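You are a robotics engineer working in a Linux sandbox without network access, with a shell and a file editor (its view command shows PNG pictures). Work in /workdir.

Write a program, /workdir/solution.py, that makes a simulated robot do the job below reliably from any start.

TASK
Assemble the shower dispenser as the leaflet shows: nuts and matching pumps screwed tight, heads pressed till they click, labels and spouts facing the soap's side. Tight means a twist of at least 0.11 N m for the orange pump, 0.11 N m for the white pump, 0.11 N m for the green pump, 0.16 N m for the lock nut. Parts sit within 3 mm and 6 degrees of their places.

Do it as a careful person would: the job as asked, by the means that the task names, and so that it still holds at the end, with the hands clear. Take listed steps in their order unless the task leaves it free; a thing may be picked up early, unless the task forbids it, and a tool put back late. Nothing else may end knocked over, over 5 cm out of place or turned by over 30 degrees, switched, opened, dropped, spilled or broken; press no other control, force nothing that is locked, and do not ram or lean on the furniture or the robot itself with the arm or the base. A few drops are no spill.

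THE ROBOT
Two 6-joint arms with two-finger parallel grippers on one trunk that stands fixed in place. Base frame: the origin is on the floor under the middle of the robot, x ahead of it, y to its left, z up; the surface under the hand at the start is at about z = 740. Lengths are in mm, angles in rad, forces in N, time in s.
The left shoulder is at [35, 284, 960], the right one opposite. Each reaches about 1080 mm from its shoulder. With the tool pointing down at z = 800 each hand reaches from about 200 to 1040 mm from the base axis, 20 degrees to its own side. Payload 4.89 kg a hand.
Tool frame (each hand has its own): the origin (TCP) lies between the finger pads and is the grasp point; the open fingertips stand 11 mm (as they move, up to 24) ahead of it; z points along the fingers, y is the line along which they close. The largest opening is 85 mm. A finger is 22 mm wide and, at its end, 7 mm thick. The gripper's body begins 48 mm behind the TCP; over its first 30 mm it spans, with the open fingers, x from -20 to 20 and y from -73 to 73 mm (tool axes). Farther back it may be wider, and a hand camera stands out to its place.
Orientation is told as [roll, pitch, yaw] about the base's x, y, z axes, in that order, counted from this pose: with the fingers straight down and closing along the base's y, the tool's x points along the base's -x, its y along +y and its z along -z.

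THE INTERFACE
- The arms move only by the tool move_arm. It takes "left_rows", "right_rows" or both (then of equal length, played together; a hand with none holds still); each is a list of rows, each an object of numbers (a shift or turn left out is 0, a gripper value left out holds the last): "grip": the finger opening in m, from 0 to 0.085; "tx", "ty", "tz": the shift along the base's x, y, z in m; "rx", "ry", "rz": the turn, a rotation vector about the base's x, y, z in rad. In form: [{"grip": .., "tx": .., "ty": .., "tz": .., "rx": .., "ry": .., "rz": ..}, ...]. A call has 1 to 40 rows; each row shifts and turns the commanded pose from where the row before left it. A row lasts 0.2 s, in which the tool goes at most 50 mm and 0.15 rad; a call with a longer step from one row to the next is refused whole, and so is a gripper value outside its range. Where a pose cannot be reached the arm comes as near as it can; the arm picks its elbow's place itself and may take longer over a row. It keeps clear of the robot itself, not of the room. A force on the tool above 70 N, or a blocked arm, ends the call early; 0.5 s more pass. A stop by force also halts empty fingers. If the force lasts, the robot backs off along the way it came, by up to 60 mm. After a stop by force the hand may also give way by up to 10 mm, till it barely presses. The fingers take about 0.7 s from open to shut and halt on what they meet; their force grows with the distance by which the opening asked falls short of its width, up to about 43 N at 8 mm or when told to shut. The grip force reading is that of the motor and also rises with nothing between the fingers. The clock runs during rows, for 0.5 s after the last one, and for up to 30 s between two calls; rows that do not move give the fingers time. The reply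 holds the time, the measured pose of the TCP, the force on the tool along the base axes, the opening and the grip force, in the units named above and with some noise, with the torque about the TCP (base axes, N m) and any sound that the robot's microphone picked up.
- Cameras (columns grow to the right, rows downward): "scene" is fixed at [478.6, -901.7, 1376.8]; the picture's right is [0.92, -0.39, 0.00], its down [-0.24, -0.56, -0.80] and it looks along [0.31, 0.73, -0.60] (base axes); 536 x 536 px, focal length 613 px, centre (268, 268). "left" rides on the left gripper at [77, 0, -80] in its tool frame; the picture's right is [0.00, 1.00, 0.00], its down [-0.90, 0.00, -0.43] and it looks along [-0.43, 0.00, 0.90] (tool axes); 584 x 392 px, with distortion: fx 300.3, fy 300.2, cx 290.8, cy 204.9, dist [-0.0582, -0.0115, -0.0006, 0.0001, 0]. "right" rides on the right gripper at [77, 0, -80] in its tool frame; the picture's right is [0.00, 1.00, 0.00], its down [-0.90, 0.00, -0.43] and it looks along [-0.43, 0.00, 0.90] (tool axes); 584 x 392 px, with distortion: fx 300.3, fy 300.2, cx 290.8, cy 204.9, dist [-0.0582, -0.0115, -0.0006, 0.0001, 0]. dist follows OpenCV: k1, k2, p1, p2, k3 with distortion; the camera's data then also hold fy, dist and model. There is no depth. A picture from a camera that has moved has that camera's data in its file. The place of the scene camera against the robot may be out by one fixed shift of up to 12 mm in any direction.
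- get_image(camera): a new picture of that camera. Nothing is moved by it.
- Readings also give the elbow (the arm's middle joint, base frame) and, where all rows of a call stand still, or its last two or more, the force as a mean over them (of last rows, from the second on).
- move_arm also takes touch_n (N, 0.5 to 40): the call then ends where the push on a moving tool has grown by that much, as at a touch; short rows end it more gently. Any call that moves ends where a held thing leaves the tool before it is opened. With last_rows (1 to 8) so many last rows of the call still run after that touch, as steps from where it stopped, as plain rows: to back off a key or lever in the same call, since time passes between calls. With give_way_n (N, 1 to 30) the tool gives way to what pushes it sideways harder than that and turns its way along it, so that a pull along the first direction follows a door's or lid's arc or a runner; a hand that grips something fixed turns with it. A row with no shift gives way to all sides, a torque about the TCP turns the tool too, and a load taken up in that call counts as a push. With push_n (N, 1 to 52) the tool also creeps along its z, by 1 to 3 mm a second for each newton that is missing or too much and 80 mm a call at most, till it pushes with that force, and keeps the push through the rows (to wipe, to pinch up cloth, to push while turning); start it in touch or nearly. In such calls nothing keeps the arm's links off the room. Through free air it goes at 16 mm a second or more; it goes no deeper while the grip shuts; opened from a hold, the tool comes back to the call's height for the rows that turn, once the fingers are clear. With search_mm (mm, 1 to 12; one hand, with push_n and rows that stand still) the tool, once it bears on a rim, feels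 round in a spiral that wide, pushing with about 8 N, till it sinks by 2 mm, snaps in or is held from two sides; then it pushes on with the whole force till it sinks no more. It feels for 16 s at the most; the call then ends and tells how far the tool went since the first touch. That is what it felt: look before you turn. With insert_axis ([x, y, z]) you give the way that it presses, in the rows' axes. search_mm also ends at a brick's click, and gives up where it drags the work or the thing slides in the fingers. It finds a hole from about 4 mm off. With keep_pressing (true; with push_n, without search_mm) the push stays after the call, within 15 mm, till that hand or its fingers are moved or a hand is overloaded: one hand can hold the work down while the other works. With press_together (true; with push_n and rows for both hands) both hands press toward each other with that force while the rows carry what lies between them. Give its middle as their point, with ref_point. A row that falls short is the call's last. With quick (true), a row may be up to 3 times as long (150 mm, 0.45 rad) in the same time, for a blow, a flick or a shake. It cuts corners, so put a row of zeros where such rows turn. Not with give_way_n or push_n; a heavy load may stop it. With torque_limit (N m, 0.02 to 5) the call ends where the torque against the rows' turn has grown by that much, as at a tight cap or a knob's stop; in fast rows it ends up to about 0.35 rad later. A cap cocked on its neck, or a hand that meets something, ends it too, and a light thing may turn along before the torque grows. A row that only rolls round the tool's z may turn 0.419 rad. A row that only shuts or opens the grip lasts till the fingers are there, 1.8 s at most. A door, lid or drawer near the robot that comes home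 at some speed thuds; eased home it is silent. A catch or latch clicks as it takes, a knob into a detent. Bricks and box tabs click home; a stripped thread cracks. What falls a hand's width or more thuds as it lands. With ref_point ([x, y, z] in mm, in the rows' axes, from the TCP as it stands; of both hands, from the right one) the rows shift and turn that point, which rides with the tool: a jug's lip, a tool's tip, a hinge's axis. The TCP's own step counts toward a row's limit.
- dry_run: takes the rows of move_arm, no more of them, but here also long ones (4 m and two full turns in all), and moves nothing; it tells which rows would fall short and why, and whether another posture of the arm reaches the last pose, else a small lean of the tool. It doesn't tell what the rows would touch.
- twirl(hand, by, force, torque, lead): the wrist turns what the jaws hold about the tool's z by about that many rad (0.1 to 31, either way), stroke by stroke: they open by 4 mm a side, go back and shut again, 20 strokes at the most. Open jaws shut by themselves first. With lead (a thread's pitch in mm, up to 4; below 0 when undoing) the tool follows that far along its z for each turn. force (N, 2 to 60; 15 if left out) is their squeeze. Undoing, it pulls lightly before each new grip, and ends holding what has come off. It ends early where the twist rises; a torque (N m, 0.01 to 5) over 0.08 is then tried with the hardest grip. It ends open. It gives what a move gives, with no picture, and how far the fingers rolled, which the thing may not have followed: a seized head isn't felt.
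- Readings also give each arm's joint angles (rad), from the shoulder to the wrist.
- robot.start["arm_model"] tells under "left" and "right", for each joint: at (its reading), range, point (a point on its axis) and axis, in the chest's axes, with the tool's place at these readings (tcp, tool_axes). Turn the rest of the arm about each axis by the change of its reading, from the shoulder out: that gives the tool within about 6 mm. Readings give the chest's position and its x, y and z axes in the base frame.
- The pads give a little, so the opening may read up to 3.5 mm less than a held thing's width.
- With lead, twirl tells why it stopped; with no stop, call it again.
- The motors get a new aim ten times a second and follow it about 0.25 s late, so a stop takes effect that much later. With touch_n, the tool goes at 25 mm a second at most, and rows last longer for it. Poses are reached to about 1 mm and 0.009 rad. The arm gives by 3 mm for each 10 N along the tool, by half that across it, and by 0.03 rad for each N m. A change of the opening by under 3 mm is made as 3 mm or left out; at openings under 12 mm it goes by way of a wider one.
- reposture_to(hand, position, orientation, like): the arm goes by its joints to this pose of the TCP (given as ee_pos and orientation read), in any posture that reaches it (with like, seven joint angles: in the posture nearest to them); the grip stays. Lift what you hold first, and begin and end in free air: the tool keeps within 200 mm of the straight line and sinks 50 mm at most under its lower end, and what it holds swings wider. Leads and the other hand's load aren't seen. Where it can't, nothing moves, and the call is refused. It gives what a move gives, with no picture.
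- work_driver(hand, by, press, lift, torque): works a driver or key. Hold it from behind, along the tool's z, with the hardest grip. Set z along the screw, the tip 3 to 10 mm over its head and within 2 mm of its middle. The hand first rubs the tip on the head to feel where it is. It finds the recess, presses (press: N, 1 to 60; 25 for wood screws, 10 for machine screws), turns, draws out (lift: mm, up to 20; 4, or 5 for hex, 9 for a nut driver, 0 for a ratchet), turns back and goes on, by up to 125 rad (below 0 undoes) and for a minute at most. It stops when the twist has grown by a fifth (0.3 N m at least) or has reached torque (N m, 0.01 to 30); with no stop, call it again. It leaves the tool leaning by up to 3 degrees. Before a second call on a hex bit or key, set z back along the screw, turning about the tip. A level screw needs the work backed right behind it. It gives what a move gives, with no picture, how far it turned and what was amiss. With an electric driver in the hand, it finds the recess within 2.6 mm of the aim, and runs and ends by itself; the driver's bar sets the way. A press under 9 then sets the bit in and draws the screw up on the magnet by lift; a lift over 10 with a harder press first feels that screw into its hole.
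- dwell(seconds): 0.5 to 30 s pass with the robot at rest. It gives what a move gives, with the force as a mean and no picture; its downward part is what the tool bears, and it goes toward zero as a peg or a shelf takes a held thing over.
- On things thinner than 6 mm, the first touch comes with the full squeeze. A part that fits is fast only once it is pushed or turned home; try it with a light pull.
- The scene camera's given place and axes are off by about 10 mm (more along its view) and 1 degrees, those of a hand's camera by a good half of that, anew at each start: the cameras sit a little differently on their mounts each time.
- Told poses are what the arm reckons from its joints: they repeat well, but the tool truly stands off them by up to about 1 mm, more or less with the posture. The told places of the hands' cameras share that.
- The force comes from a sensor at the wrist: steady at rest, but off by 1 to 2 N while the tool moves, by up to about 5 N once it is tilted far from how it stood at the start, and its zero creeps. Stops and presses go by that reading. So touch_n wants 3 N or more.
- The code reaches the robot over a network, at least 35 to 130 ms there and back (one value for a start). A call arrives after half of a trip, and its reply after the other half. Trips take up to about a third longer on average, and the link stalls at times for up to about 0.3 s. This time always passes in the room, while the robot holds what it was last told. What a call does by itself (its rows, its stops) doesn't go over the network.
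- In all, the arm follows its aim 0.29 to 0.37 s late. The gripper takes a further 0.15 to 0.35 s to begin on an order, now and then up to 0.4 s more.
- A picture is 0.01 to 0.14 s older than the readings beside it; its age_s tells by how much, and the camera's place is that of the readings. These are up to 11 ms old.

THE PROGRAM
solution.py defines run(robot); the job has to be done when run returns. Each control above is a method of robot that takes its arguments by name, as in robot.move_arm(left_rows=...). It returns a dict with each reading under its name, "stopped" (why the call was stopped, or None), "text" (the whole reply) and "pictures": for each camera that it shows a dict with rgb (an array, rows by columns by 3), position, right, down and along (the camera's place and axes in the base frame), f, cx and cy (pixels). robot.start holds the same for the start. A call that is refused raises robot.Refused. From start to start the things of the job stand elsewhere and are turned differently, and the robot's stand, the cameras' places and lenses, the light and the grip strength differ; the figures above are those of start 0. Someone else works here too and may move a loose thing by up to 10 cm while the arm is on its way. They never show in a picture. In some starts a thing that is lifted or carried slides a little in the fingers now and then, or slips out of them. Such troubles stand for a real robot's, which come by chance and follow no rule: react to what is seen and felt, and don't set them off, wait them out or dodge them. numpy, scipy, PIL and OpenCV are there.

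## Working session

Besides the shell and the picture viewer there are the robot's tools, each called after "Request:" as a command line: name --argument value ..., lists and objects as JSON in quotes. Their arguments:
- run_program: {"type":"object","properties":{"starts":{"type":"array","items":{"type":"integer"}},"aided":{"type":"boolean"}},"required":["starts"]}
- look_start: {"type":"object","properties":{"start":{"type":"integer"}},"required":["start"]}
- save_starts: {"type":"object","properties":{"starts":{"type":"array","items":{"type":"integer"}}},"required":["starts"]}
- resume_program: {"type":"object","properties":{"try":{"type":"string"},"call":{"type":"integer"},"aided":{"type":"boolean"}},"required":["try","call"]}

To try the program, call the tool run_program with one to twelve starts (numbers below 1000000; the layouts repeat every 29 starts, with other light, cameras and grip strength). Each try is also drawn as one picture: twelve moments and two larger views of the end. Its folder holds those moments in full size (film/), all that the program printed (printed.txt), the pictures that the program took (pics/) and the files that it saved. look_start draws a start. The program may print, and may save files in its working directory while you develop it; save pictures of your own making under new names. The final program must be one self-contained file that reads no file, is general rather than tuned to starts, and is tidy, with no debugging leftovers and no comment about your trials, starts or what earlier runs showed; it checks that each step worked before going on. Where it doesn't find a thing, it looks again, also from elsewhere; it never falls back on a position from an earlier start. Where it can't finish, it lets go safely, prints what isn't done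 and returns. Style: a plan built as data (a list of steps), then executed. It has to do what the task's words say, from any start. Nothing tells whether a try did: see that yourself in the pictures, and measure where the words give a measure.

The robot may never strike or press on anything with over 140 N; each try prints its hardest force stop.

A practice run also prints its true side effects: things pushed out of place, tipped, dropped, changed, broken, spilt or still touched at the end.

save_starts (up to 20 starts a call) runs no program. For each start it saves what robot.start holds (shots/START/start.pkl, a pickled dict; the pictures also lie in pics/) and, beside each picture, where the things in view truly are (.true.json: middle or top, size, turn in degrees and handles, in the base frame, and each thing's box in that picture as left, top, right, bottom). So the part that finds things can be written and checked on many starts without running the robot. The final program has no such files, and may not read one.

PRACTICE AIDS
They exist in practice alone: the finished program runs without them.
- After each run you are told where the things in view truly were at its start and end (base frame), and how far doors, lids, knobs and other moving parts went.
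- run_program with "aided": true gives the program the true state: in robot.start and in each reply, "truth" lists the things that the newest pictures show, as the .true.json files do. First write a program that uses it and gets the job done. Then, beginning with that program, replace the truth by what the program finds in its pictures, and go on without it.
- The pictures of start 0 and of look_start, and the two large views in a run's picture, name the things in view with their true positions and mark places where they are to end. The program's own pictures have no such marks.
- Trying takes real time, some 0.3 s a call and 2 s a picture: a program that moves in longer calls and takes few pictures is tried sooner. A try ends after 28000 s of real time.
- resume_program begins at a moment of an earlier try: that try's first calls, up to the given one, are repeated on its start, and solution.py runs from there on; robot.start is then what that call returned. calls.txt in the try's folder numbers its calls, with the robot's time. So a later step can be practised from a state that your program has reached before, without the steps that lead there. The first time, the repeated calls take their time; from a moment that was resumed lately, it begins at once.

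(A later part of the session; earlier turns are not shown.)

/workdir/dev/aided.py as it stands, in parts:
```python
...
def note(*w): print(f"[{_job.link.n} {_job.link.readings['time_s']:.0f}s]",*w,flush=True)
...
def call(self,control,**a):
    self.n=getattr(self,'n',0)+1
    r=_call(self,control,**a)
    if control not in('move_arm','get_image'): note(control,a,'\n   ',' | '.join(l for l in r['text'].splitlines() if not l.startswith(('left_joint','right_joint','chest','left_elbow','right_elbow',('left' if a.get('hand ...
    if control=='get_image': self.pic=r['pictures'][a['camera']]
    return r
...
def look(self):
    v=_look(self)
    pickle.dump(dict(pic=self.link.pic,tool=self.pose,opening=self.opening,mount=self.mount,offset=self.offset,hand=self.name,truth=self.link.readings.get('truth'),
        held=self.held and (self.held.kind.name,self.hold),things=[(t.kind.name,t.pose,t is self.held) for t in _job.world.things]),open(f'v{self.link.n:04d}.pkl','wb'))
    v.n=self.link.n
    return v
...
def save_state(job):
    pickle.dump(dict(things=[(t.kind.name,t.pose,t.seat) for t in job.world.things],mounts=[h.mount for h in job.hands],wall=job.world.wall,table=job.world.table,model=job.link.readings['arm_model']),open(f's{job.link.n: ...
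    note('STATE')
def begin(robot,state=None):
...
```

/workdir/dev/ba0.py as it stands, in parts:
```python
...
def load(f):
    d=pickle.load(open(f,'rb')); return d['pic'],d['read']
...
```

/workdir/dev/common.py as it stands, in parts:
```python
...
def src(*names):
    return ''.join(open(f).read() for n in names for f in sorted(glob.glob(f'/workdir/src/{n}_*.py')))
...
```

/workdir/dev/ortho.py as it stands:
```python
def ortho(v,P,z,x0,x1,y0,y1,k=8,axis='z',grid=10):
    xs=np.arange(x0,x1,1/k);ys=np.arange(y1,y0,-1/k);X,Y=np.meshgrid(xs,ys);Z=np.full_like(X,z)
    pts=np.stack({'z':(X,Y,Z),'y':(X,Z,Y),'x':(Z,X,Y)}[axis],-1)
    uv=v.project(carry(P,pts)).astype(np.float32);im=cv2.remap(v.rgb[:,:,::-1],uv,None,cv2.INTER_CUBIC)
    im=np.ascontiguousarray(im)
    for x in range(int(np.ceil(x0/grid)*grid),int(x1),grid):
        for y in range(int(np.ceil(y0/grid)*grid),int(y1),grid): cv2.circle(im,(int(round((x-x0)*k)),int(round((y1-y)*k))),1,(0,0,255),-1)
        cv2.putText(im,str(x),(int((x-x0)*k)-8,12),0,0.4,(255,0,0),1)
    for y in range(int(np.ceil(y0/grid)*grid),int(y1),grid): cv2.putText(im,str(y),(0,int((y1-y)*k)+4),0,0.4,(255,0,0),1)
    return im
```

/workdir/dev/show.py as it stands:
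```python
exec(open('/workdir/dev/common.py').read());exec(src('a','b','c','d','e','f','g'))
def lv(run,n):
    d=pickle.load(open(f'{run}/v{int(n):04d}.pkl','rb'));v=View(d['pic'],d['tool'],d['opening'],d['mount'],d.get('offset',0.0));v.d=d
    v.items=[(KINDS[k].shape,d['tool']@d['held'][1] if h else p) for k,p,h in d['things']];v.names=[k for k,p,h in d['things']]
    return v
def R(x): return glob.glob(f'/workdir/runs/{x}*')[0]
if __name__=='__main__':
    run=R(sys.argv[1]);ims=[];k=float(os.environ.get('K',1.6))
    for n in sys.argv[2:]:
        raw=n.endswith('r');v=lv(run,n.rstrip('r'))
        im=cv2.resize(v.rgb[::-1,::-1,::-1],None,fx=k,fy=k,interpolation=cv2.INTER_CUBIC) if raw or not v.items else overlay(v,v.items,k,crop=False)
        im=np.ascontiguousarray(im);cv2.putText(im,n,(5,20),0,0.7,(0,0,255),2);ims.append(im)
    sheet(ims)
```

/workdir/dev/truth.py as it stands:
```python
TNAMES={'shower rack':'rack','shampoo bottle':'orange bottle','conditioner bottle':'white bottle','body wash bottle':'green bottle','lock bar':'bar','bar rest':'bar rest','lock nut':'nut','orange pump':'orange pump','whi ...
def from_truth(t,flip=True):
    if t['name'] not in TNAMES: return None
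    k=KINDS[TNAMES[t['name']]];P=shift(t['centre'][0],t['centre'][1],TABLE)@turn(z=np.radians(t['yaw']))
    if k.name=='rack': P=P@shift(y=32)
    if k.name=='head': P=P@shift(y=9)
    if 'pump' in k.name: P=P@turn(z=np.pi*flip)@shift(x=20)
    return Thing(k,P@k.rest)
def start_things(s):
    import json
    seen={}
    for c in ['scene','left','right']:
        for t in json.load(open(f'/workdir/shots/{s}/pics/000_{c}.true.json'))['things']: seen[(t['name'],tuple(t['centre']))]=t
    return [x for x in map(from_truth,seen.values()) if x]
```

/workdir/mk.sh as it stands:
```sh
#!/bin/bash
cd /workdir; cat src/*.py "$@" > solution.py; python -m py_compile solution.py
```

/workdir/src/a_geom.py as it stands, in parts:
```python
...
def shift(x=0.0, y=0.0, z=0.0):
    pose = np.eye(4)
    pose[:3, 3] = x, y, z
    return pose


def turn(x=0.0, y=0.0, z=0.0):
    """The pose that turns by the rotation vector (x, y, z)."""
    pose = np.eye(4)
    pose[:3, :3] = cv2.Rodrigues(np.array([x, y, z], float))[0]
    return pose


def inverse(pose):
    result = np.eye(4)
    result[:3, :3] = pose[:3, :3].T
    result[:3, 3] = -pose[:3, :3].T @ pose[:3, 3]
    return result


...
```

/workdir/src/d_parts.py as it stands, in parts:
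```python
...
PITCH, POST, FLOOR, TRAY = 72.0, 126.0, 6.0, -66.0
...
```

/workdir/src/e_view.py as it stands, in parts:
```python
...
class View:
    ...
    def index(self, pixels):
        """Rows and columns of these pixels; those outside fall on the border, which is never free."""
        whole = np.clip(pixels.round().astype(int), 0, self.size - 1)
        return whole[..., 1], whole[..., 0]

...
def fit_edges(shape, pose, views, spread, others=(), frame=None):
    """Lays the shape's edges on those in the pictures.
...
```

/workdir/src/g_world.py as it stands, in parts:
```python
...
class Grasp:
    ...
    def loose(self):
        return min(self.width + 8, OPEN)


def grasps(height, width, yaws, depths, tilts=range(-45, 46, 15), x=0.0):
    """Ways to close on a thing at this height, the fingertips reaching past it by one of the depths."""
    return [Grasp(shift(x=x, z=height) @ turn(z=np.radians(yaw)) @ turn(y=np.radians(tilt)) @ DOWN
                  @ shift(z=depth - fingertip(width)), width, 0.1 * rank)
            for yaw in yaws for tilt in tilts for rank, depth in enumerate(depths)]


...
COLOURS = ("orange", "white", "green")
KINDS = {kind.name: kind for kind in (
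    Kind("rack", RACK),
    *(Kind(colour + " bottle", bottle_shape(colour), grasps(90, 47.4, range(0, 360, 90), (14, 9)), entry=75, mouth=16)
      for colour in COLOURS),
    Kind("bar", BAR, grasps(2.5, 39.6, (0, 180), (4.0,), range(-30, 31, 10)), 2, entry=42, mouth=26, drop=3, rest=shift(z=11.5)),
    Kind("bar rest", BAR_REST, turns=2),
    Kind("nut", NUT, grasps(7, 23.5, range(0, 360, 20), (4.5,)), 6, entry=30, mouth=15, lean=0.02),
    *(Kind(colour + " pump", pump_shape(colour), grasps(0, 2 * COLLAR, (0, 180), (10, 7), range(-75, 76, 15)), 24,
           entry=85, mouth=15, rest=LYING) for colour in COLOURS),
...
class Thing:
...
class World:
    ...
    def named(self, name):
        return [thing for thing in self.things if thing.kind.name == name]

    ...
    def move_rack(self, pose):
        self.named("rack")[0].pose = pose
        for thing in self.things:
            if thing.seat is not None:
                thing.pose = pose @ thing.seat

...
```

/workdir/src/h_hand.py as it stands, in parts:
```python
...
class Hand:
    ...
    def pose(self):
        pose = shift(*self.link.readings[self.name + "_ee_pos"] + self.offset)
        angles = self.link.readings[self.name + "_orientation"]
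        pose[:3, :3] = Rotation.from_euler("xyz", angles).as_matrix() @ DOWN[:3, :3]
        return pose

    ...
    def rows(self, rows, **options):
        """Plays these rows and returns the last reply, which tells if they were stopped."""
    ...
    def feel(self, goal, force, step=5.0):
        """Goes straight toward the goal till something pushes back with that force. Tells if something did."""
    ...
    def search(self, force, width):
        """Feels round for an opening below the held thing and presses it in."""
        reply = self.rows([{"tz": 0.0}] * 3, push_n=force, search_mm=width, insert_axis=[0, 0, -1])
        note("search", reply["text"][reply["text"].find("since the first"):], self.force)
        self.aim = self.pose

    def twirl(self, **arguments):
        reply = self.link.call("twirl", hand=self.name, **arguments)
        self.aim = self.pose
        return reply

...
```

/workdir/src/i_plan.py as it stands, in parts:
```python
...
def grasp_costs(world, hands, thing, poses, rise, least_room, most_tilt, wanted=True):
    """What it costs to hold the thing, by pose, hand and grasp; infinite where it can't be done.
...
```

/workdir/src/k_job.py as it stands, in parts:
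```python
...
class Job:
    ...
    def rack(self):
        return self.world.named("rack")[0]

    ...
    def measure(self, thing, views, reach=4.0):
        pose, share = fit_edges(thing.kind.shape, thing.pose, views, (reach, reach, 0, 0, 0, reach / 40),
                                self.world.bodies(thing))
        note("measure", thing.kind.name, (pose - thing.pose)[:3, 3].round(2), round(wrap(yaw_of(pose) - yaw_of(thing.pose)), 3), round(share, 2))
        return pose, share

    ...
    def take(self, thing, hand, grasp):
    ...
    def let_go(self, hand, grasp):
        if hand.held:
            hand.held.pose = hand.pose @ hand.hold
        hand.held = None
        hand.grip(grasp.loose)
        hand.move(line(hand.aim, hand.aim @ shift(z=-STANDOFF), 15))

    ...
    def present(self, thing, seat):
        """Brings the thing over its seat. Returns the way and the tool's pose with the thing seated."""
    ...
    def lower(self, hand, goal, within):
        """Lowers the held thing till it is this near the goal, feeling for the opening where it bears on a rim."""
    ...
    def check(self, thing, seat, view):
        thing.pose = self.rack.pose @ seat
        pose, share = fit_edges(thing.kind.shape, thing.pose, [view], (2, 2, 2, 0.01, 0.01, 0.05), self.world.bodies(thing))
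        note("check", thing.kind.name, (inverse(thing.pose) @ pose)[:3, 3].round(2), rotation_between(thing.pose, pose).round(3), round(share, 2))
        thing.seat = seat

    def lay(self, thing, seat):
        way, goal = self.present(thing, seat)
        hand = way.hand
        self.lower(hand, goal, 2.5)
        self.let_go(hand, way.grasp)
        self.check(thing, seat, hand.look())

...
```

```bash
cd /workdir && export OMP_NUM_THREADS=1 OPENBLAS_NUM_THREADS=1 && head -42 runs/014_start0/printed.txt | cut -c1-170; K=1.5 python dev/show.py 014 105 108 110r 119
```

```text
[34 55s] way orange bottle right True 0.0 0.0
[39 68s] measure orange bottle [-0.36 -0.45  0.  ] -0.0 0.96
[41 72s] feel None [ 0.13 -0.74 -0.34] [0.1 0.1 0.4]
[42 74s] gripped 45.9 [ 0.8 -0.6  0.3] [-0.08 -0.73  0.14]
[43 74s] shown [-0.52 -0.22  1.66] [0.001 0.01  0.   ] 0.86
[45 80s] hold orange bottle [-0.24 -0.06  0.49] [-0.003  0.     0.   ] 0.9 0.72
[45 80s] measure rack [-0.08  0.33  0.  ] -0.0 0.9
[47 88s] feel stopped in row 26 (right hand): the force on the tool change [0.18 0.57 3.1 ] [ 0.1 -0.7 -1.4]
[50 92s] check orange bottle [1.2  0.68 0.9 ] [-0.004 -0.003  0.001] 0.92
[50 92s] STATE
[50 92s] way white bottle right True 0.0 0.0
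[54 100s] measure white bottle [-0.55 -0.53  0.  ] 0.013 0.88
[56 104s] feel None [ 0.07 -0.53 -0.04] [ 0.5 -1.   0.3]
[57 105s] gripped 46.5 [ 0.1 -0.2  1.2] [-0.21 -0.51 -0.16]
[58 105s] shown [-0.06  0.23  0.65] [-0.002  0.005  0.   ] 0.91
[60 112s] hold white bottle [-0.24 -0.34  0.13] [ 0.002  0.002 -0.001] 0.88 0.48
[60 112s] measure rack [0.08 0.14 0.  ] -0.002 0.92
[62 120s] feel stopped in row 27 (right hand): the force on the tool change [ 0.08 -0.18  2.8 ] [ 0.1 -0.9 -1.7]
[65 123s] check white bottle [1.04 0.8  1.18] [ 0.001 -0.003  0.002] 0.89
[65 123s] STATE
[65 123s] way green bottle right True 0.0 0.0
[69 131s] measure green bottle [ 0.11 -0.22  0.  ] -0.006 0.96
[71 135s] feel None [ 0.17 -0.38 -0.04] [ 0.2 -0.3  0.2]
[72 136s] gripped 45.9 [0.5 0.3 1.3] [-0.09 -0.32 -0.16]
[73 136s] shown [-0.56 -0.07  1.66] [ 0.001  0.007 -0.   ] 0.89
[75 142s] hold green bottle [ 0.45 -0.03  0.02] [-0.     0.002 -0.   ] 0.84 0.46
[75 142s] measure rack [ 0.25 -0.05  0.  ] -0.0 0.92
[77 150s] feel stopped in row 26 (right hand): the force on the tool change [ 0.38 -0.39  2.9 ] [ 0.3 -0.6 -1.9]
[80 153s] check green bottle [0.78 0.66 0.78] [ 0.004 -0.    -0.001] 0.93
[80 153s] STATE
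[80 153s] way bar right True 0.0 0.0
[84 161s] measure bar [-0.26  0.27  0.  ] 0.001 0.94
[86 165s] feel None [ 0.27 -0.32 -0.89] [ 0.9 -1.   0.4]
[87 166s] gripped 40.0 [ 0.6 -1.9  1.4] [ 0.33 -0.15  0.79]
[88 166s] shown [-0.07  0.03 -0.17] [-0.     0.003  0.001] 0.88
[90 171s] hold bar [ 0.05 -0.03  0.37] [-0.    -0.001  0.001] 0.86 0.52
[90 171s] measure rack [-0.5   0.04  0.  ] 0.002 0.84
[92 177s] feel stopped in row 15 (right hand): the force on the tool change [ 0.32 -0.3   5.1 ] [-0.3 -0.8  0.9]
[95 180s] check bar [ 0.48 -0.06 -0.42] [-0.002 -0.    -0.001] 0.83
[95 180s] STATE
[95 180s] way nut right True 0.0 0.0
[99 190s] measure nut [-0.27 -0.28  0.  ] 0.005 1.0
```

View /workdir/pics/m.png

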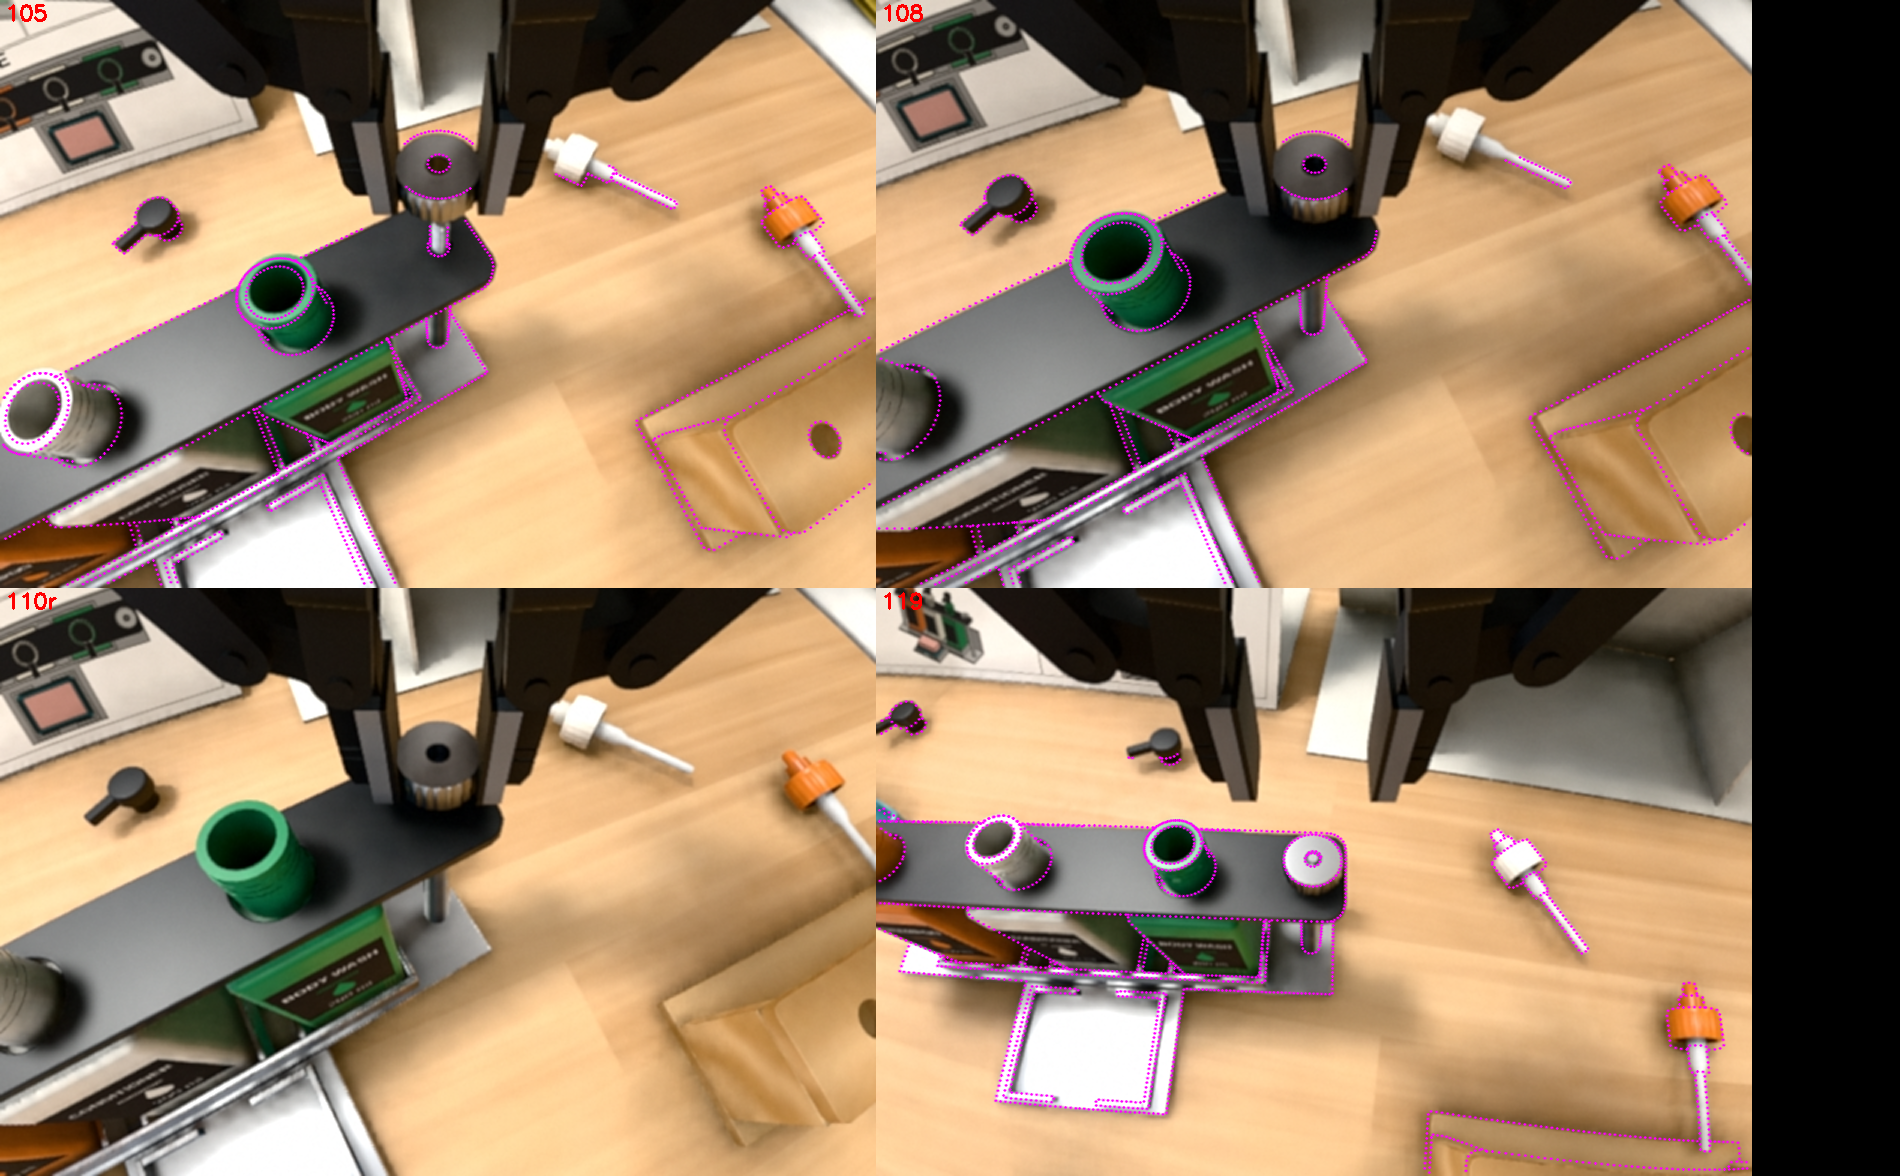

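```bash
cd /workdir && cat > dev/x4.py <<'E'
def short(r,h): return ' | '.join(l for l in r['text'].splitlines() if not l.startswith(('left_joint','right_joint','chest','left_elbow','right_elbow',('left' if h.name=='right' else 'right')+'_')))
def run(robot):
    job=begin(robot,'/workdir/runs/014_start0/s0119.pkl')
    t=job.loose('nut');seat=shift(x=-126,z=111)
    way,goal=job.present(t,seat);h=way.hand
    job.lower(h,goal,8)
    for i in range(4):
        r=h.twirl(by=31,force=15,torque=0.22,lead=1.0)
        note('z',(h.pose-goal)[:3,3])
        if r['stopped']: break
    job.let_go(h,way.grasp);job.check(t,seat,h.look());save_state(job)
    t=job.loose('white pump');seat=shift(z=130)
    way,goal=job.present(t,seat);h=way.hand;h.look()
    h.feel(shift(z=30)@goal,4,4);h.look()
    h.feel(shift(z=-10)@goal,4,3);h.look()
    job.let_go(h,way.grasp);job.check(t,seat,h.look());save_state(job)
E
./mk.sh dev/truth.py dev/aided.py dev/x4.py
```

```text
(no output)
```

Request:
resume_program --try "014_start0" --call 119 --aided true

```text
start 0: the program crashed; ended at 592 s after 20 calls; force stops 0; side effects: none; picture: runs/015_start0/film.png
truly, at the start (base frame, mm): shower rack middle [781.0, -106.0, 803.0], turned -82.0 degrees; shampoo bottle middle [741.0, -596.0, 803.0], turned 176.0 degrees; conditioner bottle middle [841.0, -534.0, 803.0], turned 175.0 degrees; body wash bottle middle [792.0, -391.0, 803.0], turned -164.0 degrees; lock bar middle [662.0, 96.0, 754.0], turned -87.0 degrees; teal soap dish middle [856.0, 133.0, 748.0], turned -107.0 degrees; pink soap middle [766.0, 180.0, 751.0], turned -94.0 degrees; orange pump middle [790.0, -467.0, 754.0], turned 179.0 degrees; pump head middle [776.0, 275.0, 750.0], turned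 79.0 degrees; white pump middle [889.0, -370.0, 754.0], turned -144.0 degrees; pump head middle [957.0, 153.0, 750.0], turned -133.0 degrees; green pump middle [639.0, -104.0, 754.0], turned 138.0 degrees; pump head middle [960.0, -83.0, 750.0], turned -150.0 degrees; lock nut middle [641.0, -273.0, 747.0], turned 53.0 degrees; lock nut middle [608.0, 12.0, 747.0], turned 89.0 degrees; pump holder middle [711.0, -403.0, 777.0], turned -90.0 degrees
truly, at the end (base frame, mm): shower rack middle [779.0, -106.0, 803.0], turned -81.0 degrees; shampoo bottle middle [801.0, -29.0, 809.0], turned -81.0 degrees; conditioner bottle middle [812.0, -101.0, 809.0], turned -81.0 degrees; body wash bottle middle [823.0, -172.0, 809.0], turned -82.0 degrees; lock bar middle [811.0, -101.0, 849.0], turned -81.0 degrees; teal soap dish middle [856.0, 133.0, 748.0], turned -107.0 degrees; pink soap middle [766.0, 180.0, 751.0], turned -94.0 degrees; orange pump middle [790.0, -467.0, 754.0], turned 179.0 degrees; pump head middle [776.0, 275.0, 750.0], turned 79.0 degrees; white pump middle [889.0, -370.0, 754.0], turned -144.0 degrees; pump head middle [957.0, 153.0, 750.0], turned -133.0 degrees; green pump middle [639.0, -104.0, 754.0], turned 138.0 degrees; pump head middle [960.0, -83.0, 750.0], turned -150.0 degrees; lock nut middle [830.0, -225.0, 858.0], turned 32.0 degrees; lock nut middle [792.0, 24.0, 858.0], turned 87.0 degrees; bar rest middle [663.0, 96.0, 746.0], turned -87.0 degrees
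sides; the commanded pose is now the measured one [-3.8 -2.   0. ]
[133 426s] feel stopped in row 3 (right hand): the force on the tool changed [-0.7 -0.1  8.6] [-3.8 -1.5  0.4]
[134 492s] twirl {'hand': 'right', 'by': 31, 'force': 15, 'torque': 0.22, 'lead': 1.0} 
    time_s: 491.5 | right_ee_pos: [792.3, 24.0, 881.1] | right_orientation: [0.002, 0.01, -2.302] | right_wrist_force: [-0.3, -0.4, -0.6] | right_mean force: [-0.11, -0.65, -0.66] | right_moment: [0.05, -0.03, 0.03] | right_gripper_width: 34.4 | right_gripper_force: 0.0 | fingers rolled: 18.675 | strokes: 7
[134 492s] z [-4.52357014 -0.37471143  3.1       ]
[135 554s] twirl {'hand': 'right', 'by': 31, 'force': 15, 'torque': 0.22, 'lead': 1.0} 
    time_s: 553.9 | right_ee_pos: [791.4, 23.5, 878.2] | right_orientation: [0.014, 0.003, -2.295] | right_wrist_force: [0.3, -0.5, -0.7] | right_mean force: [0.14, -0.27, -0.64] | right_moment: [0.06, 0.04, 0.02] | right_gripper_width: 34.4 | right_gripper_force: 0.1 | fingers rolled: 15.708 | strokes: 6
[135 554s] z [-5.42357014 -0.87471143  0.2       ]
[136 588s] twirl {'hand': 'right', 'by': 31, 'force': 15, 'torque': 0.22, 'lead': 1.0} 
    time_s: 588.5 | right_ee_pos: [791.8, 23.8, 878.7] | right_orientation: [-0.005, -0.012, 0.368] | right_wrist_force: [0.1, -1.1, -0.8] | right_mean force: [0.21, -0.93, -0.6] | right_moment: [0.14, 0.0, 0.03] | right_gripper_width: 34.4 | right_gripper_force: 0.2 | fingers rolled: 3.508 | strokes: 4 | stopped: the twist at the wrist rose to the torque asked for
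[136 588s] z [-5.02357014 -0.57471143  0.7       ]
[139 592s] check nut [-0.2  -3.97 -0.63] [ 0.001 -0.002 -0.001] 0.91
[139 592s] STATE
Traceback (most recent call last):
  File "solution.py", line 1179, in run
    way,goal=job.present(t,seat);h=way.hand;h.look()
             ~~~~~~~~~~~^^^^^^^^
  File "solution.py", line 1065, in present
    way = self.fetch(thing, seat)
  File "solution.py", line 1050, in fetch
    way, direct = choose_way(self.world, self.hands, thing, self.rack.pose @ seat)
                  ~~~~~~~~~~^^^^^^^^^^^^^^^^^^^^^^^^^^^^^^^^^^^^^^^^^^^^^^^^^^^^^^
  File "solution.py", line 943, in choose_way
    raise Failed(f"no way to take the {kind.name} to its seat")
<run_path>.Failed: no way to take the white pump to its seat
```

```bash
cd /workdir && head -22 runs/015_start0/printed.txt | cut -c1-260
```

```text
[119 390s] way nut right True 0.0 0.0
[123 398s] measure nut [-0.11  0.    0.  ] -0.011 0.94
[125 401s] feel None [0.43 0.15 0.34] [ 0.2 -0.5 -0.1]
[126 403s] gripped 23.2 [ 0.3 -1.1  0.1] [-0.37 -0.02 -0.34]
[127 403s] shown [-0.02  0.03 -0.06] [ 0.    -0.009 -0.   ] 1.0
[129 407s] hold nut [-0.21  0.05 -0.12] [ 0.     0.002 -0.   ] 1.0 0.27
[129 407s] measure rack [-0.39  0.91  0.  ] 0.002 0.78
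[131 411s] feel stopped in row 8 (right hand): the force on the tool changed [ 0.31  0.21 17.1 ] [ 0.2 -1.2 -1.2]
[132 425s] search since the first touch: [-2.9, -0.1, -0.3]
chest position: [-0.2, -0.0, 959.8]
chest axes: [[1.0, -0.0001, 0.0002], [0.0001, 1.0, 0.0], [-0.0002, 0.0, 1.0]]
stopped in row 3 (right hand): it sank and bears again, or is held from two sides; the commanded pose is now the measured one [-3.8 -2.   0. ]
[133 426s] feel stopped in row 3 (right hand): the force on the tool changed [-0.7 -0.1  8.6] [-3.8 -1.5  0.4]
[134 492s] twirl {'hand': 'right', 'by': 31, 'force': 15, 'torque': 0.22, 'lead': 1.0} 
    time_s: 491.5 | right_ee_pos: [792.3, 24.0, 881.1] | right_orientation: [0.002, 0.01, -2.302] | right_wrist_force: [-0.3, -0.4, -0.6] | right_mean force: [-0.11, -0.65, -0.66] | right_moment: [0.05, -0.03, 0.03] | right_gripper_width: 34.4 | right_gripper_
[134 492s] z [-4.52357014 -0.37471143  3.1       ]
[135 554s] twirl {'hand': 'right', 'by': 31, 'force': 15, 'torque': 0.22, 'lead': 1.0} 
    time_s: 553.9 | right_ee_pos: [791.4, 23.5, 878.2] | right_orientation: [0.014, 0.003, -2.295] | right_wrist_force: [0.3, -0.5, -0.7] | right_mean force: [0.14, -0.27, -0.64] | right_moment: [0.06, 0.04, 0.02] | right_gripper_width: 34.4 | right_gripper_fo
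[135 554s] z [-5.42357014 -0.87471143  0.2       ]
[136 588s] twirl {'hand': 'right', 'by': 31, 'force': 15, 'torque': 0.22, 'lead': 1.0} 
    time_s: 588.5 | right_ee_pos: [791.8, 23.8, 878.7] | right_orientation: [-0.005, -0.012, 0.368] | right_wrist_force: [0.1, -1.1, -0.8] | right_mean force: [0.21, -0.93, -0.6] | right_moment: [0.14, 0.0, 0.03] | right_gripper_width: 34.4 | right_gripper_for
[136 588s] z [-5.02357014 -0.57471143  0.7       ]
```

```bash
cd /workdir && export OMP_NUM_THREADS=1 OPENBLAS_NUM_THREADS=1 && cat > dev/offline.py <<'E'
exec(open('/workdir/dev/common.py').read());exec(src(*'abcdefghijklm'))
exec(open('/workdir/dev/ortho.py').read());exec(open('/workdir/dev/truth.py').read())
np.set_printoptions(suppress=True,linewidth=170,precision=2)
class Rb:
    def __init__(s,n=0): s.start=pickle.load(open(f'/workdir/shots/{n}/start.pkl','rb'))
def offjob(state,n=0):
    st=pickle.load(open(state,'rb'));job=Job(Rb(n))
    job.world.things=[Thing(KINDS[k],p,s) for k,p,s in st['things']];job.world.wall=st['wall'];job.world.table=st['table']
    return job
E
cat > /tmp/t.py <<'E'
exec(open('/workdir/dev/offline.py').read())
job=offjob('runs/015_start0/s0139.pkl');W=job.world
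for c,x in zip(COLOURS,(-72,0,72)):
    t=job.loose(c+' pump');k=t.kind;print(c,t.pose[:3,3],t.pose[:3,2],W.wall)
    taking=grasp_costs(W,job.hands,t,[t.pose],25,1.5,1.1);print(taking[0])
    seats=[job.rack.pose@shift(x=x,z=130)@turn(z=2*np.pi*s/24) for s in range(24)]
    print(grasp_costs(W,job.hands,t,seats,85,0.3,1.4).min(0))
E
python /tmp/t.py
```

```text
orange [ 811.53 -466.4   754.3 ] [ 1.   -0.02  0.  ] 1035.2398124292972
[[ inf  inf  inf  inf  inf  inf  inf  inf  inf  inf  inf  inf  inf  inf  inf  inf  inf  inf  inf  inf  inf  inf  inf  inf  inf  inf  inf  inf  inf  inf  inf  inf  inf
   inf  inf  inf  inf  inf  inf  inf  inf  inf  inf  inf]
 [0.11 0.16  inf  inf  inf  inf  inf  inf  inf  inf  inf  inf  inf  inf  inf  inf  inf  inf  inf  inf  inf  inf  inf  inf  inf  inf  inf  inf  inf  inf  inf  inf  inf
   inf  inf  inf  inf  inf  inf  inf  inf  inf 0.19 0.24]]
[[1.95 2.   1.33 1.38 0.85 0.9  0.51 0.56 0.31 0.35 0.23 0.28 0.32 0.37 0.53 0.58 0.87 0.92 1.35 1.4  2.03 2.07 1.95 2.   1.33 1.38 0.85 0.9  0.51 0.56 0.31 0.35 0.23
  0.28 0.32 0.37 0.53 0.58 0.87 0.92 1.35 1.4  2.03 2.07]
 [1.95 2.   1.33 1.38 0.85 0.9  0.51 0.56 0.31 0.35 0.23 0.28 0.31 0.36 0.52 0.57 0.87 0.92 1.34 1.39 2.04 2.09 1.95 2.   1.33 1.38 0.85 0.9  0.51 0.56 0.31 0.35 0.23
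  0.28 0.31 0.36 0.52 0.57 0.87 0.92 1.34 1.39 2.04 2.09]]
white [ 906.55 -357.49  754.3 ] [0.81 0.59 0.  ] 1035.2398124292972
[[inf inf inf inf inf inf inf inf inf inf inf inf inf inf inf inf inf inf inf inf inf inf inf inf inf inf inf inf inf inf inf inf inf inf inf inf inf inf inf inf inf
  inf inf inf]
 [inf inf inf inf inf inf inf inf inf inf inf inf inf inf inf inf inf inf inf inf inf inf inf inf inf inf inf inf inf inf inf inf inf inf inf inf inf inf inf inf inf
  inf inf inf]]
[[1.95 2.   1.33 1.38 0.85 0.9  0.51 0.56 0.31 0.35  inf  inf 0.35 0.4  0.54 0.59 0.87 0.92 1.35 1.4  2.02 2.07 1.95 2.   1.33 1.38 0.85 0.9  0.51 0.56 0.31 0.35  inf
   inf 0.35 0.4  0.54 0.59 0.87 0.92 1.35 1.4  2.02 2.07]
 [1.95 2.   1.33 1.38 0.86 0.9  0.51 0.56 0.31 0.35 0.23 0.28 0.31 0.36 0.52 0.57 0.87 0.91 1.34 1.39 2.35 2.28 1.95 2.   1.33 1.38 0.86 0.9  0.51 0.56 0.31 0.35 0.23
  0.28 0.31 0.36 0.52 0.57 0.87 0.91 1.34 1.39 2.35 2.28]]
green [ 654.84 -116.86  754.3 ] [ 0.74 -0.67  0.  ] 1035.2398124292972
[[0.11 0.16  inf  inf  inf  inf  inf  inf  inf  inf  inf  inf  inf  inf  inf  inf  inf  inf  inf  inf  inf  inf  inf  inf  inf  inf  inf  inf  inf  inf  inf  inf  inf
   inf  inf  inf  inf  inf  inf  inf  inf  inf  inf  inf]
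 [0.12 0.17 0.32 0.37 0.78 0.82  inf  inf  inf  inf  inf  inf  inf  inf  inf  inf  inf  inf  inf  inf  inf  inf  inf  inf  inf  inf  inf  inf  inf  inf  inf  inf  inf
   inf  inf  inf  inf  inf  inf  inf 0.45 0.5  0.16 0.21]]
[[1.95 2.   1.33 1.38 0.86 0.9  0.51 0.56  inf  inf  inf  inf  inf  inf 0.56 0.61 0.89 0.94 1.37 1.42 2.03 2.07 1.95 2.   1.33 1.38 0.86 0.9  0.51 0.56  inf  inf  inf
   inf  inf  inf 0.56 0.61 0.89 0.94 1.37 1.42 2.03 2.07]
 [1.95 2.   1.33 1.38 0.85 0.9  0.51 0.56 0.31 0.35 0.23 0.28 0.31 0.36 0.52 0.57 0.86 0.91 1.34 1.39 2.35 2.28 1.95 2.   1.33 1.38 0.85 0.9  0.51 0.56 0.31 0.35 0.23
  0.28 0.31 0.36 0.52 0.57 0.86 0.91 1.34 1.39 2.35 2.28]]
```

```bash
cd /workdir && sed -i 's/range(-75, 76, 15)), 24/range(-120, 121, 15)), 24/' src/g_world.py && cat > dev/x4.py <<'E'
def run(robot):
    job=begin(robot,'/workdir/runs/015_start0/s0139.pkl');h=job.hands[1]
    job.world.move_rack(job.measure(job.rack,[h.look()])[0])
    t=job.loose('white pump');seat=shift(z=130)
    way,goal=job.present(t,seat);h=way.hand;h.look()
    h.feel(shift(z=30)@goal,4,4);h.look()
    h.feel(shift(z=-10)@goal,4,3);h.look()
    job.let_go(h,way.grasp);job.check(t,seat,h.look());save_state(job)
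E
./mk.sh dev/truth.py dev/aided.py dev/x4.py
```

```text
(no output)
```

Request:
resume_program --try "015_start0" --call 139 --aided true

```text
start 0: the program ran to its end; ended at 650 s after 33 calls; force stops 0; side effects: none; picture: runs/016_start0/film.png
truly, at the start (base frame, mm): shower rack middle [781.0, -106.0, 803.0], turned -82.0 degrees; shampoo bottle middle [741.0, -596.0, 803.0], turned 176.0 degrees; conditioner bottle middle [841.0, -534.0, 803.0], turned 175.0 degrees; body wash bottle middle [792.0, -391.0, 803.0], turned -164.0 degrees; lock bar middle [662.0, 96.0, 754.0], turned -87.0 degrees; teal soap dish middle [856.0, 133.0, 748.0], turned -107.0 degrees; pink soap middle [766.0, 180.0, 751.0], turned -94.0 degrees; orange pump middle [790.0, -467.0, 754.0], turned 179.0 degrees; pump head middle [776.0, 275.0, 750.0], turned 79.0 degrees; white pump middle [889.0, -370.0, 754.0], turned -144.0 degrees; pump head middle [957.0, 153.0, 750.0], turned -133.0 degrees; green pump middle [639.0, -104.0, 754.0], turned 138.0 degrees; pump head middle [960.0, -83.0, 750.0], turned -150.0 degrees; lock nut middle [641.0, -273.0, 747.0], turned 53.0 degrees; lock nut middle [608.0, 12.0, 747.0], turned 89.0 degrees; pump holder middle [711.0, -403.0, 777.0], turned -90.0 degrees
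truly, at the end (base frame, mm): shower rack middle [779.0, -106.0, 803.0], turned -81.0 degrees; shampoo bottle middle [801.0, -29.0, 809.0], turned -81.0 degrees; conditioner bottle middle [812.0, -101.0, 809.0], turned -81.0 degrees; body wash bottle middle [823.0, -172.0, 809.0], turned -82.0 degrees; lock bar middle [811.0, -101.0, 849.0], turned -81.0 degrees; teal soap dish middle [856.0, 133.0, 748.0], turned -107.0 degrees; pink soap middle [766.0, 180.0, 751.0], turned -94.0 degrees; orange pump middle [790.0, -467.0, 754.0], turned 179.0 degrees; pump head middle [776.0, 275.0, 750.0], turned 79.0 degrees; white pump middle [812.0, -101.0, 858.0], turned -156.0 degrees; pump head middle [957.0, 153.0, 750.0], turned -133.0 degrees; green pump middle [639.0, -104.0, 754.0], turned 138.0 degrees; pump head middle [960.0, -83.0, 750.0], turned -150.0 degrees; lock nut middle [830.0, -225.0, 858.0], turned 32.0 degrees; lock nut middle [792.0, 24.0, 858.0], turned 87.0 degrees; bar rest middle [663.0, 96.0, 746.0], turned -87.0 degrees
[140 592s] measure rack [-1.42  0.8   0.  ] 0.022 0.8
[140 592s] way white pump right False 0.0 0.0
[144 600s] measure white pump [-0.57  0.13  0.  ] 0.005 0.82
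[146 604s] feel None [0.42 0.45 0.28] [-0.2 -1.2  0. ]
[147 605s] gripped 28.8 [-0.3 -1.   0.3] [-0.61  0.11 -0.38]
[148 605s] shown [ 0.26  0.12 -0.22] [0.    0.024 0.001] 0.75
[150 612s] hold white pump [-0.09 -0.45  1.14] [-0.    -0.026 -0.005] 0.81 3.03
[151 614s] feel stopped in row 6 (right hand): the force on the tool changed [-0.23 -0.15  1.88] [ 0.5 -1.   0.5]
[153 618s] way white pump right True 0.79 0.79
[157 625s] measure white pump [1.76 3.95 0.  ] -0.001 0.63
[159 629s] feel None [-0.36 -0.2  -0.17] [-0.2 -1.6  0.7]
[160 630s] gripped 28.0 [ 0.  -1.5  2.7] [ 0.04  0.27 -0.42]
[161 630s] shown [ 2.83 -0.14  2.88] [ 0.001  0.033 -0.001] 0.79
[163 638s] hold white pump [ 1.01 -0.21 -1.15] [-0.002  0.012  0.002] 0.8 2.34
[163 638s] measure rack [ 0.33 -0.29  0.  ] -0.007 0.84
[166 644s] feel None [-0.07 -0.14 -0.04] [-0.1 -0.3 -0.6]
[168 646s] feel stopped in row 8 (right hand): the force on the tool changed [-0.07  0.06 23.26] [-0.1  0.   0.1]
[172 650s] check white pump [-0.66 -0.49  0.21] [ 0.001 -0.     0.   ] 0.52
[172 650s] STATE
```

```bash
cd /workdir && export OMP_NUM_THREADS=1 OPENBLAS_NUM_THREADS=1 && K=1.08 python dev/show.py 016 142 144 148 150 155 157 161 165 169r 172r
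```

```text
(no output)
```

View /workdir/pics/m.png

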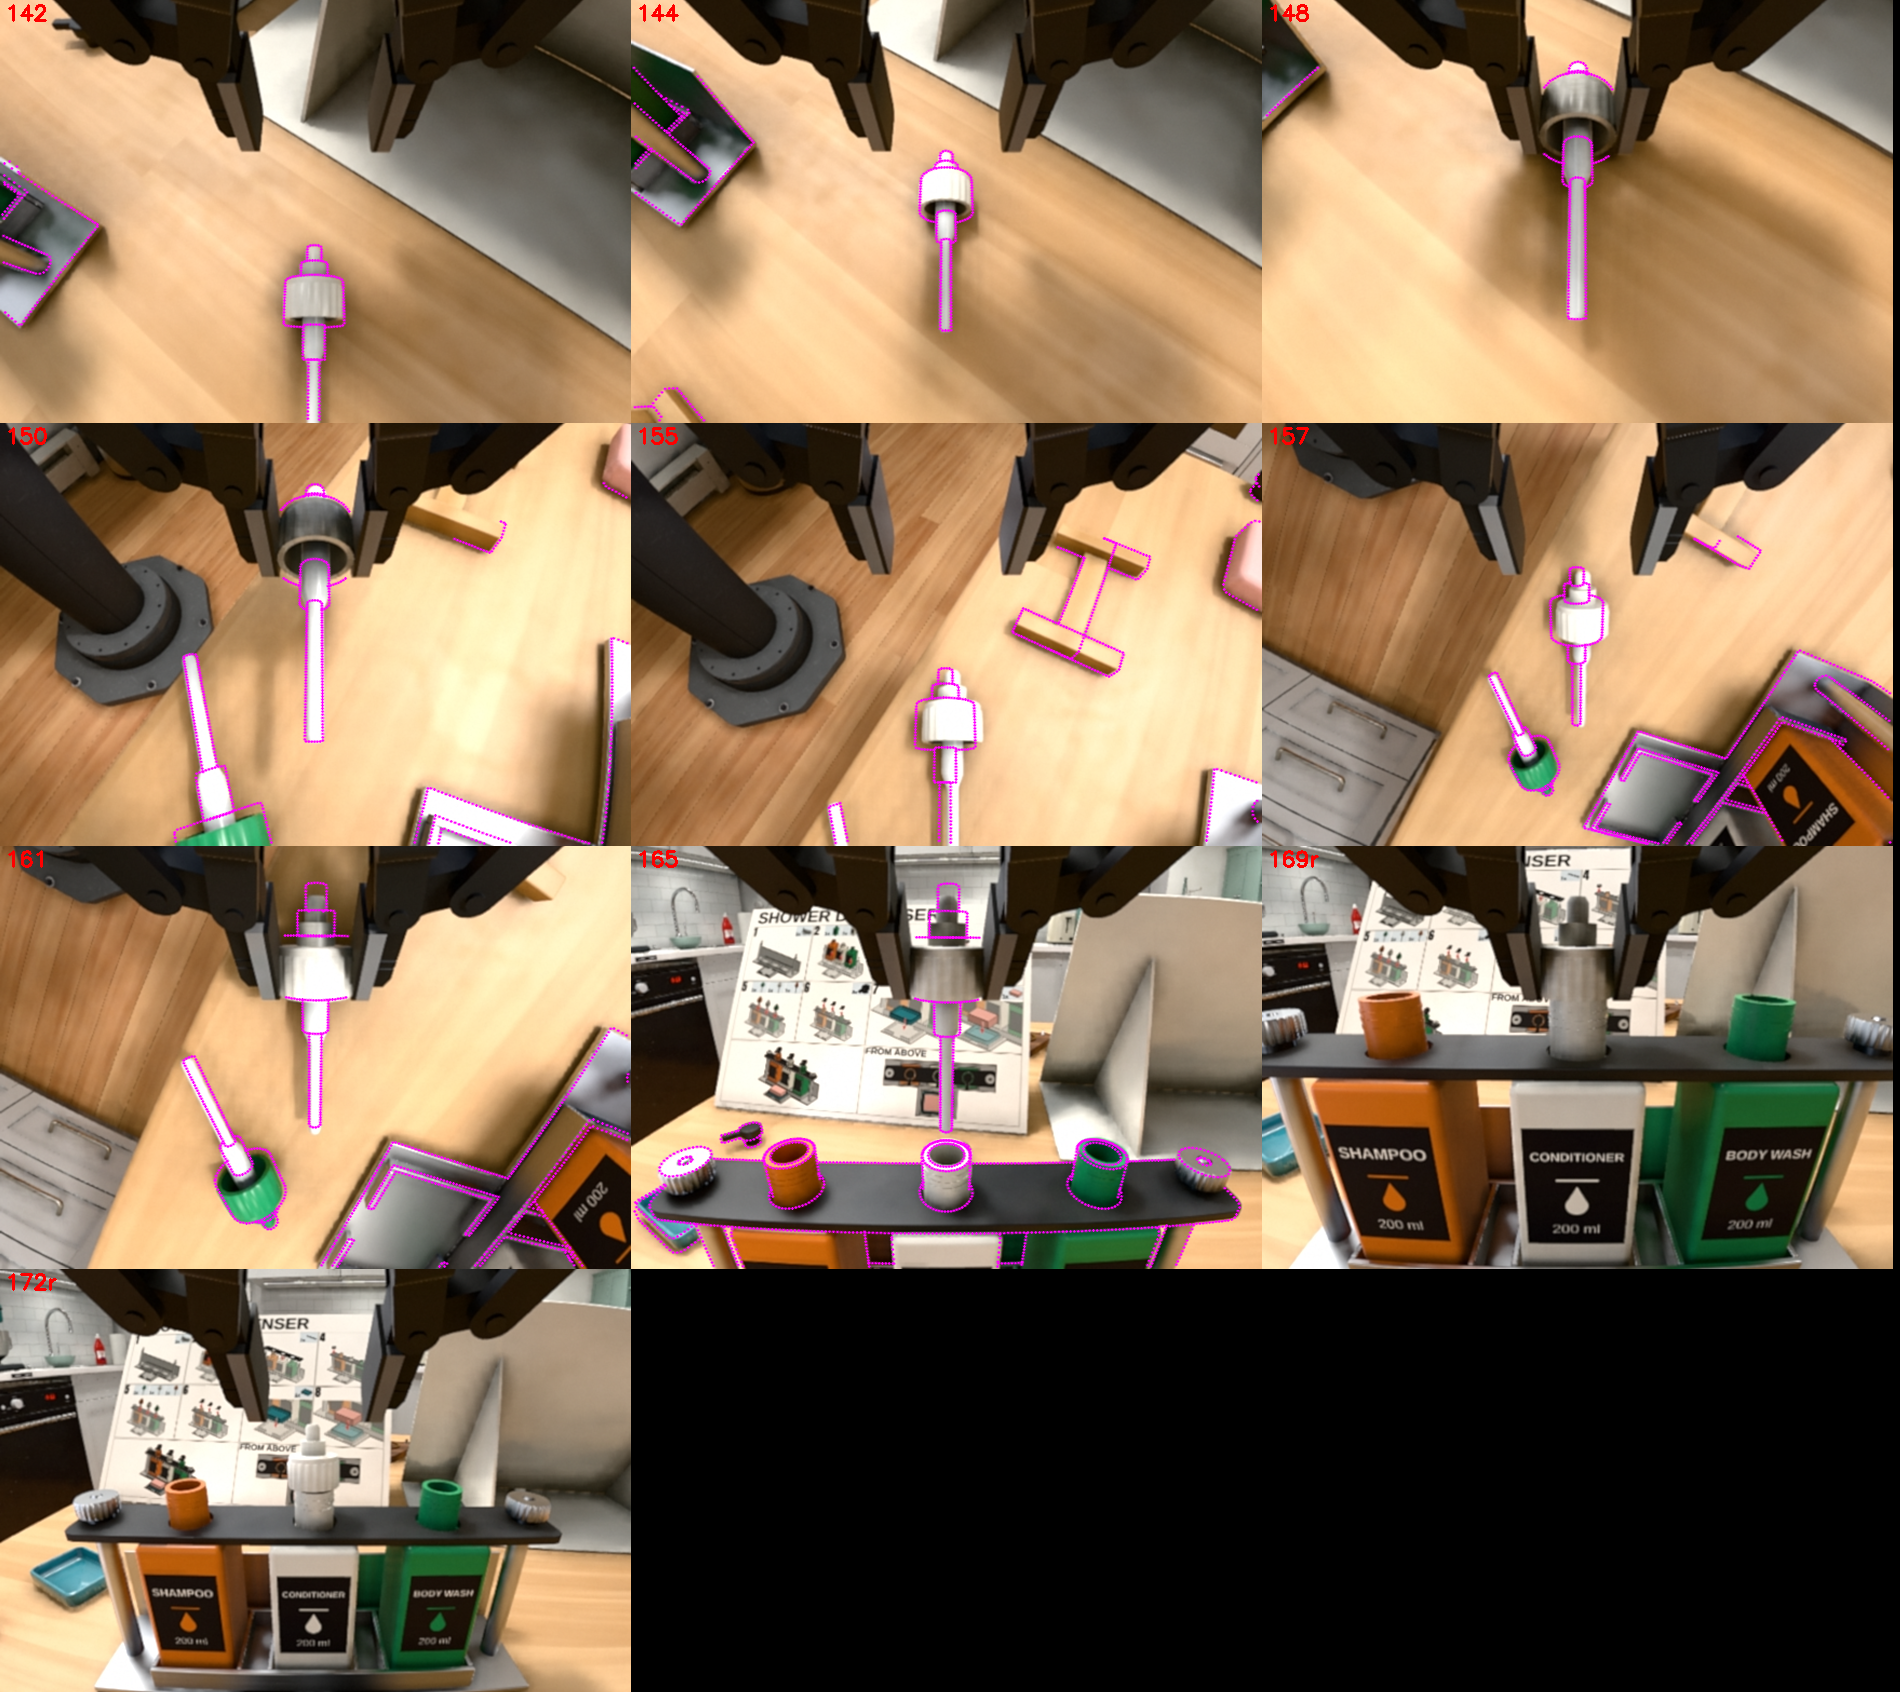

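```bash
cd /workdir && python - <<'E'
s=open('dev/aided.py').read()
a=s.index("    if control not in");b=s.index("    if control=='get_image'")
s=s[:a]+'''    if control not in('move_arm','get_image') or r.get('heard'):
        h=a.get('hand') or [k for k in a if k.endswith('_rows')][0][:-5]
        note(control,{k:v for k,v in a.items() if not k.endswith('_rows')},'->',r[h+'_ee_pos'],r[h+'_orientation'],r[h+'_gripper_width'],{k:r[k] for k in ('heard','fingers rolled','strokes','stopped') if r.get(k)})
'''+s[b:]
open('dev/aided.py','w').write(s)
s=open('src/h_hand.py').read()
s=s.replace('''reply["text"][reply["text"].find("since the first"):], self.force''','''[v for k, v in reply.items() if "first touch" in k], (reply["stopped"] or "")[30:70], self.force''')
open('src/h_hand.py','w').write(s)
E
cat > dev/x4.py <<'E'
def run(robot):
    job=begin(robot,'/workdir/runs/016_start0/s0172.pkl');h=job.hands[1]
    t=job.world.named('white pump')[0];t.seat=None;t.pose=job.rack.pose@shift(z=138.5)
    g=grasps(0,28.6,(90,),(7,),(0,))[0]
    job.take(t,h,g);goal=job.rack.pose@shift(z=138.5)@inverse(h.hold)
    h.feel(shift(z=-4)@h.aim,4,2)
    for i in range(6):
        r=h.twirl(by=6,force=15,torque=0.16,lead=3.0)
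        if i==0: print(list(r))
        note('z',(h.pose-goal)[:3,3]);h.look()
        if r['stopped']: break
    job.let_go(h,g);v=h.look();job.world.move_rack(job.measure(job.rack,[v])[0])
    p,sh=fit_edges(t.kind.shape,job.rack.pose@shift(z=128),[v],(1,1,5,0,0,0));t.pose=p;t.seat=inverse(job.rack.pose)@p;note(t.seat[:3,3],sh);save_state(job)
    z=t.seat[2,3]
    t=job.loose('head');seat=shift(z=z+20)
    way,goal=job.present(t,seat);h=way.hand
    h.feel(shift(z=-4)@goal,4,2);h.look()
    for f in (10,15,20,25,30,35,40):
        r=h.rows([{'tz':0.0}]*4,push_n=f);note(f,(h.pose-goal)[:3,3],r.get(h.name+'_mean force'),r.get('heard'));h.aim=h.pose
        if r.get('heard'): break
    h.look();job.let_go(h,way.grasp);job.check(t,seat,h.look());save_state(job)
    job.lay(job.loose('dish'),shift(y=TRAY,z=FLOOR));save_state(job)
    job.lay(job.loose('soap'),shift(y=TRAY,z=FLOOR+3));save_state(job)
E
./mk.sh dev/truth.py dev/aided.py dev/x4.py
```

```text
(no output)
```

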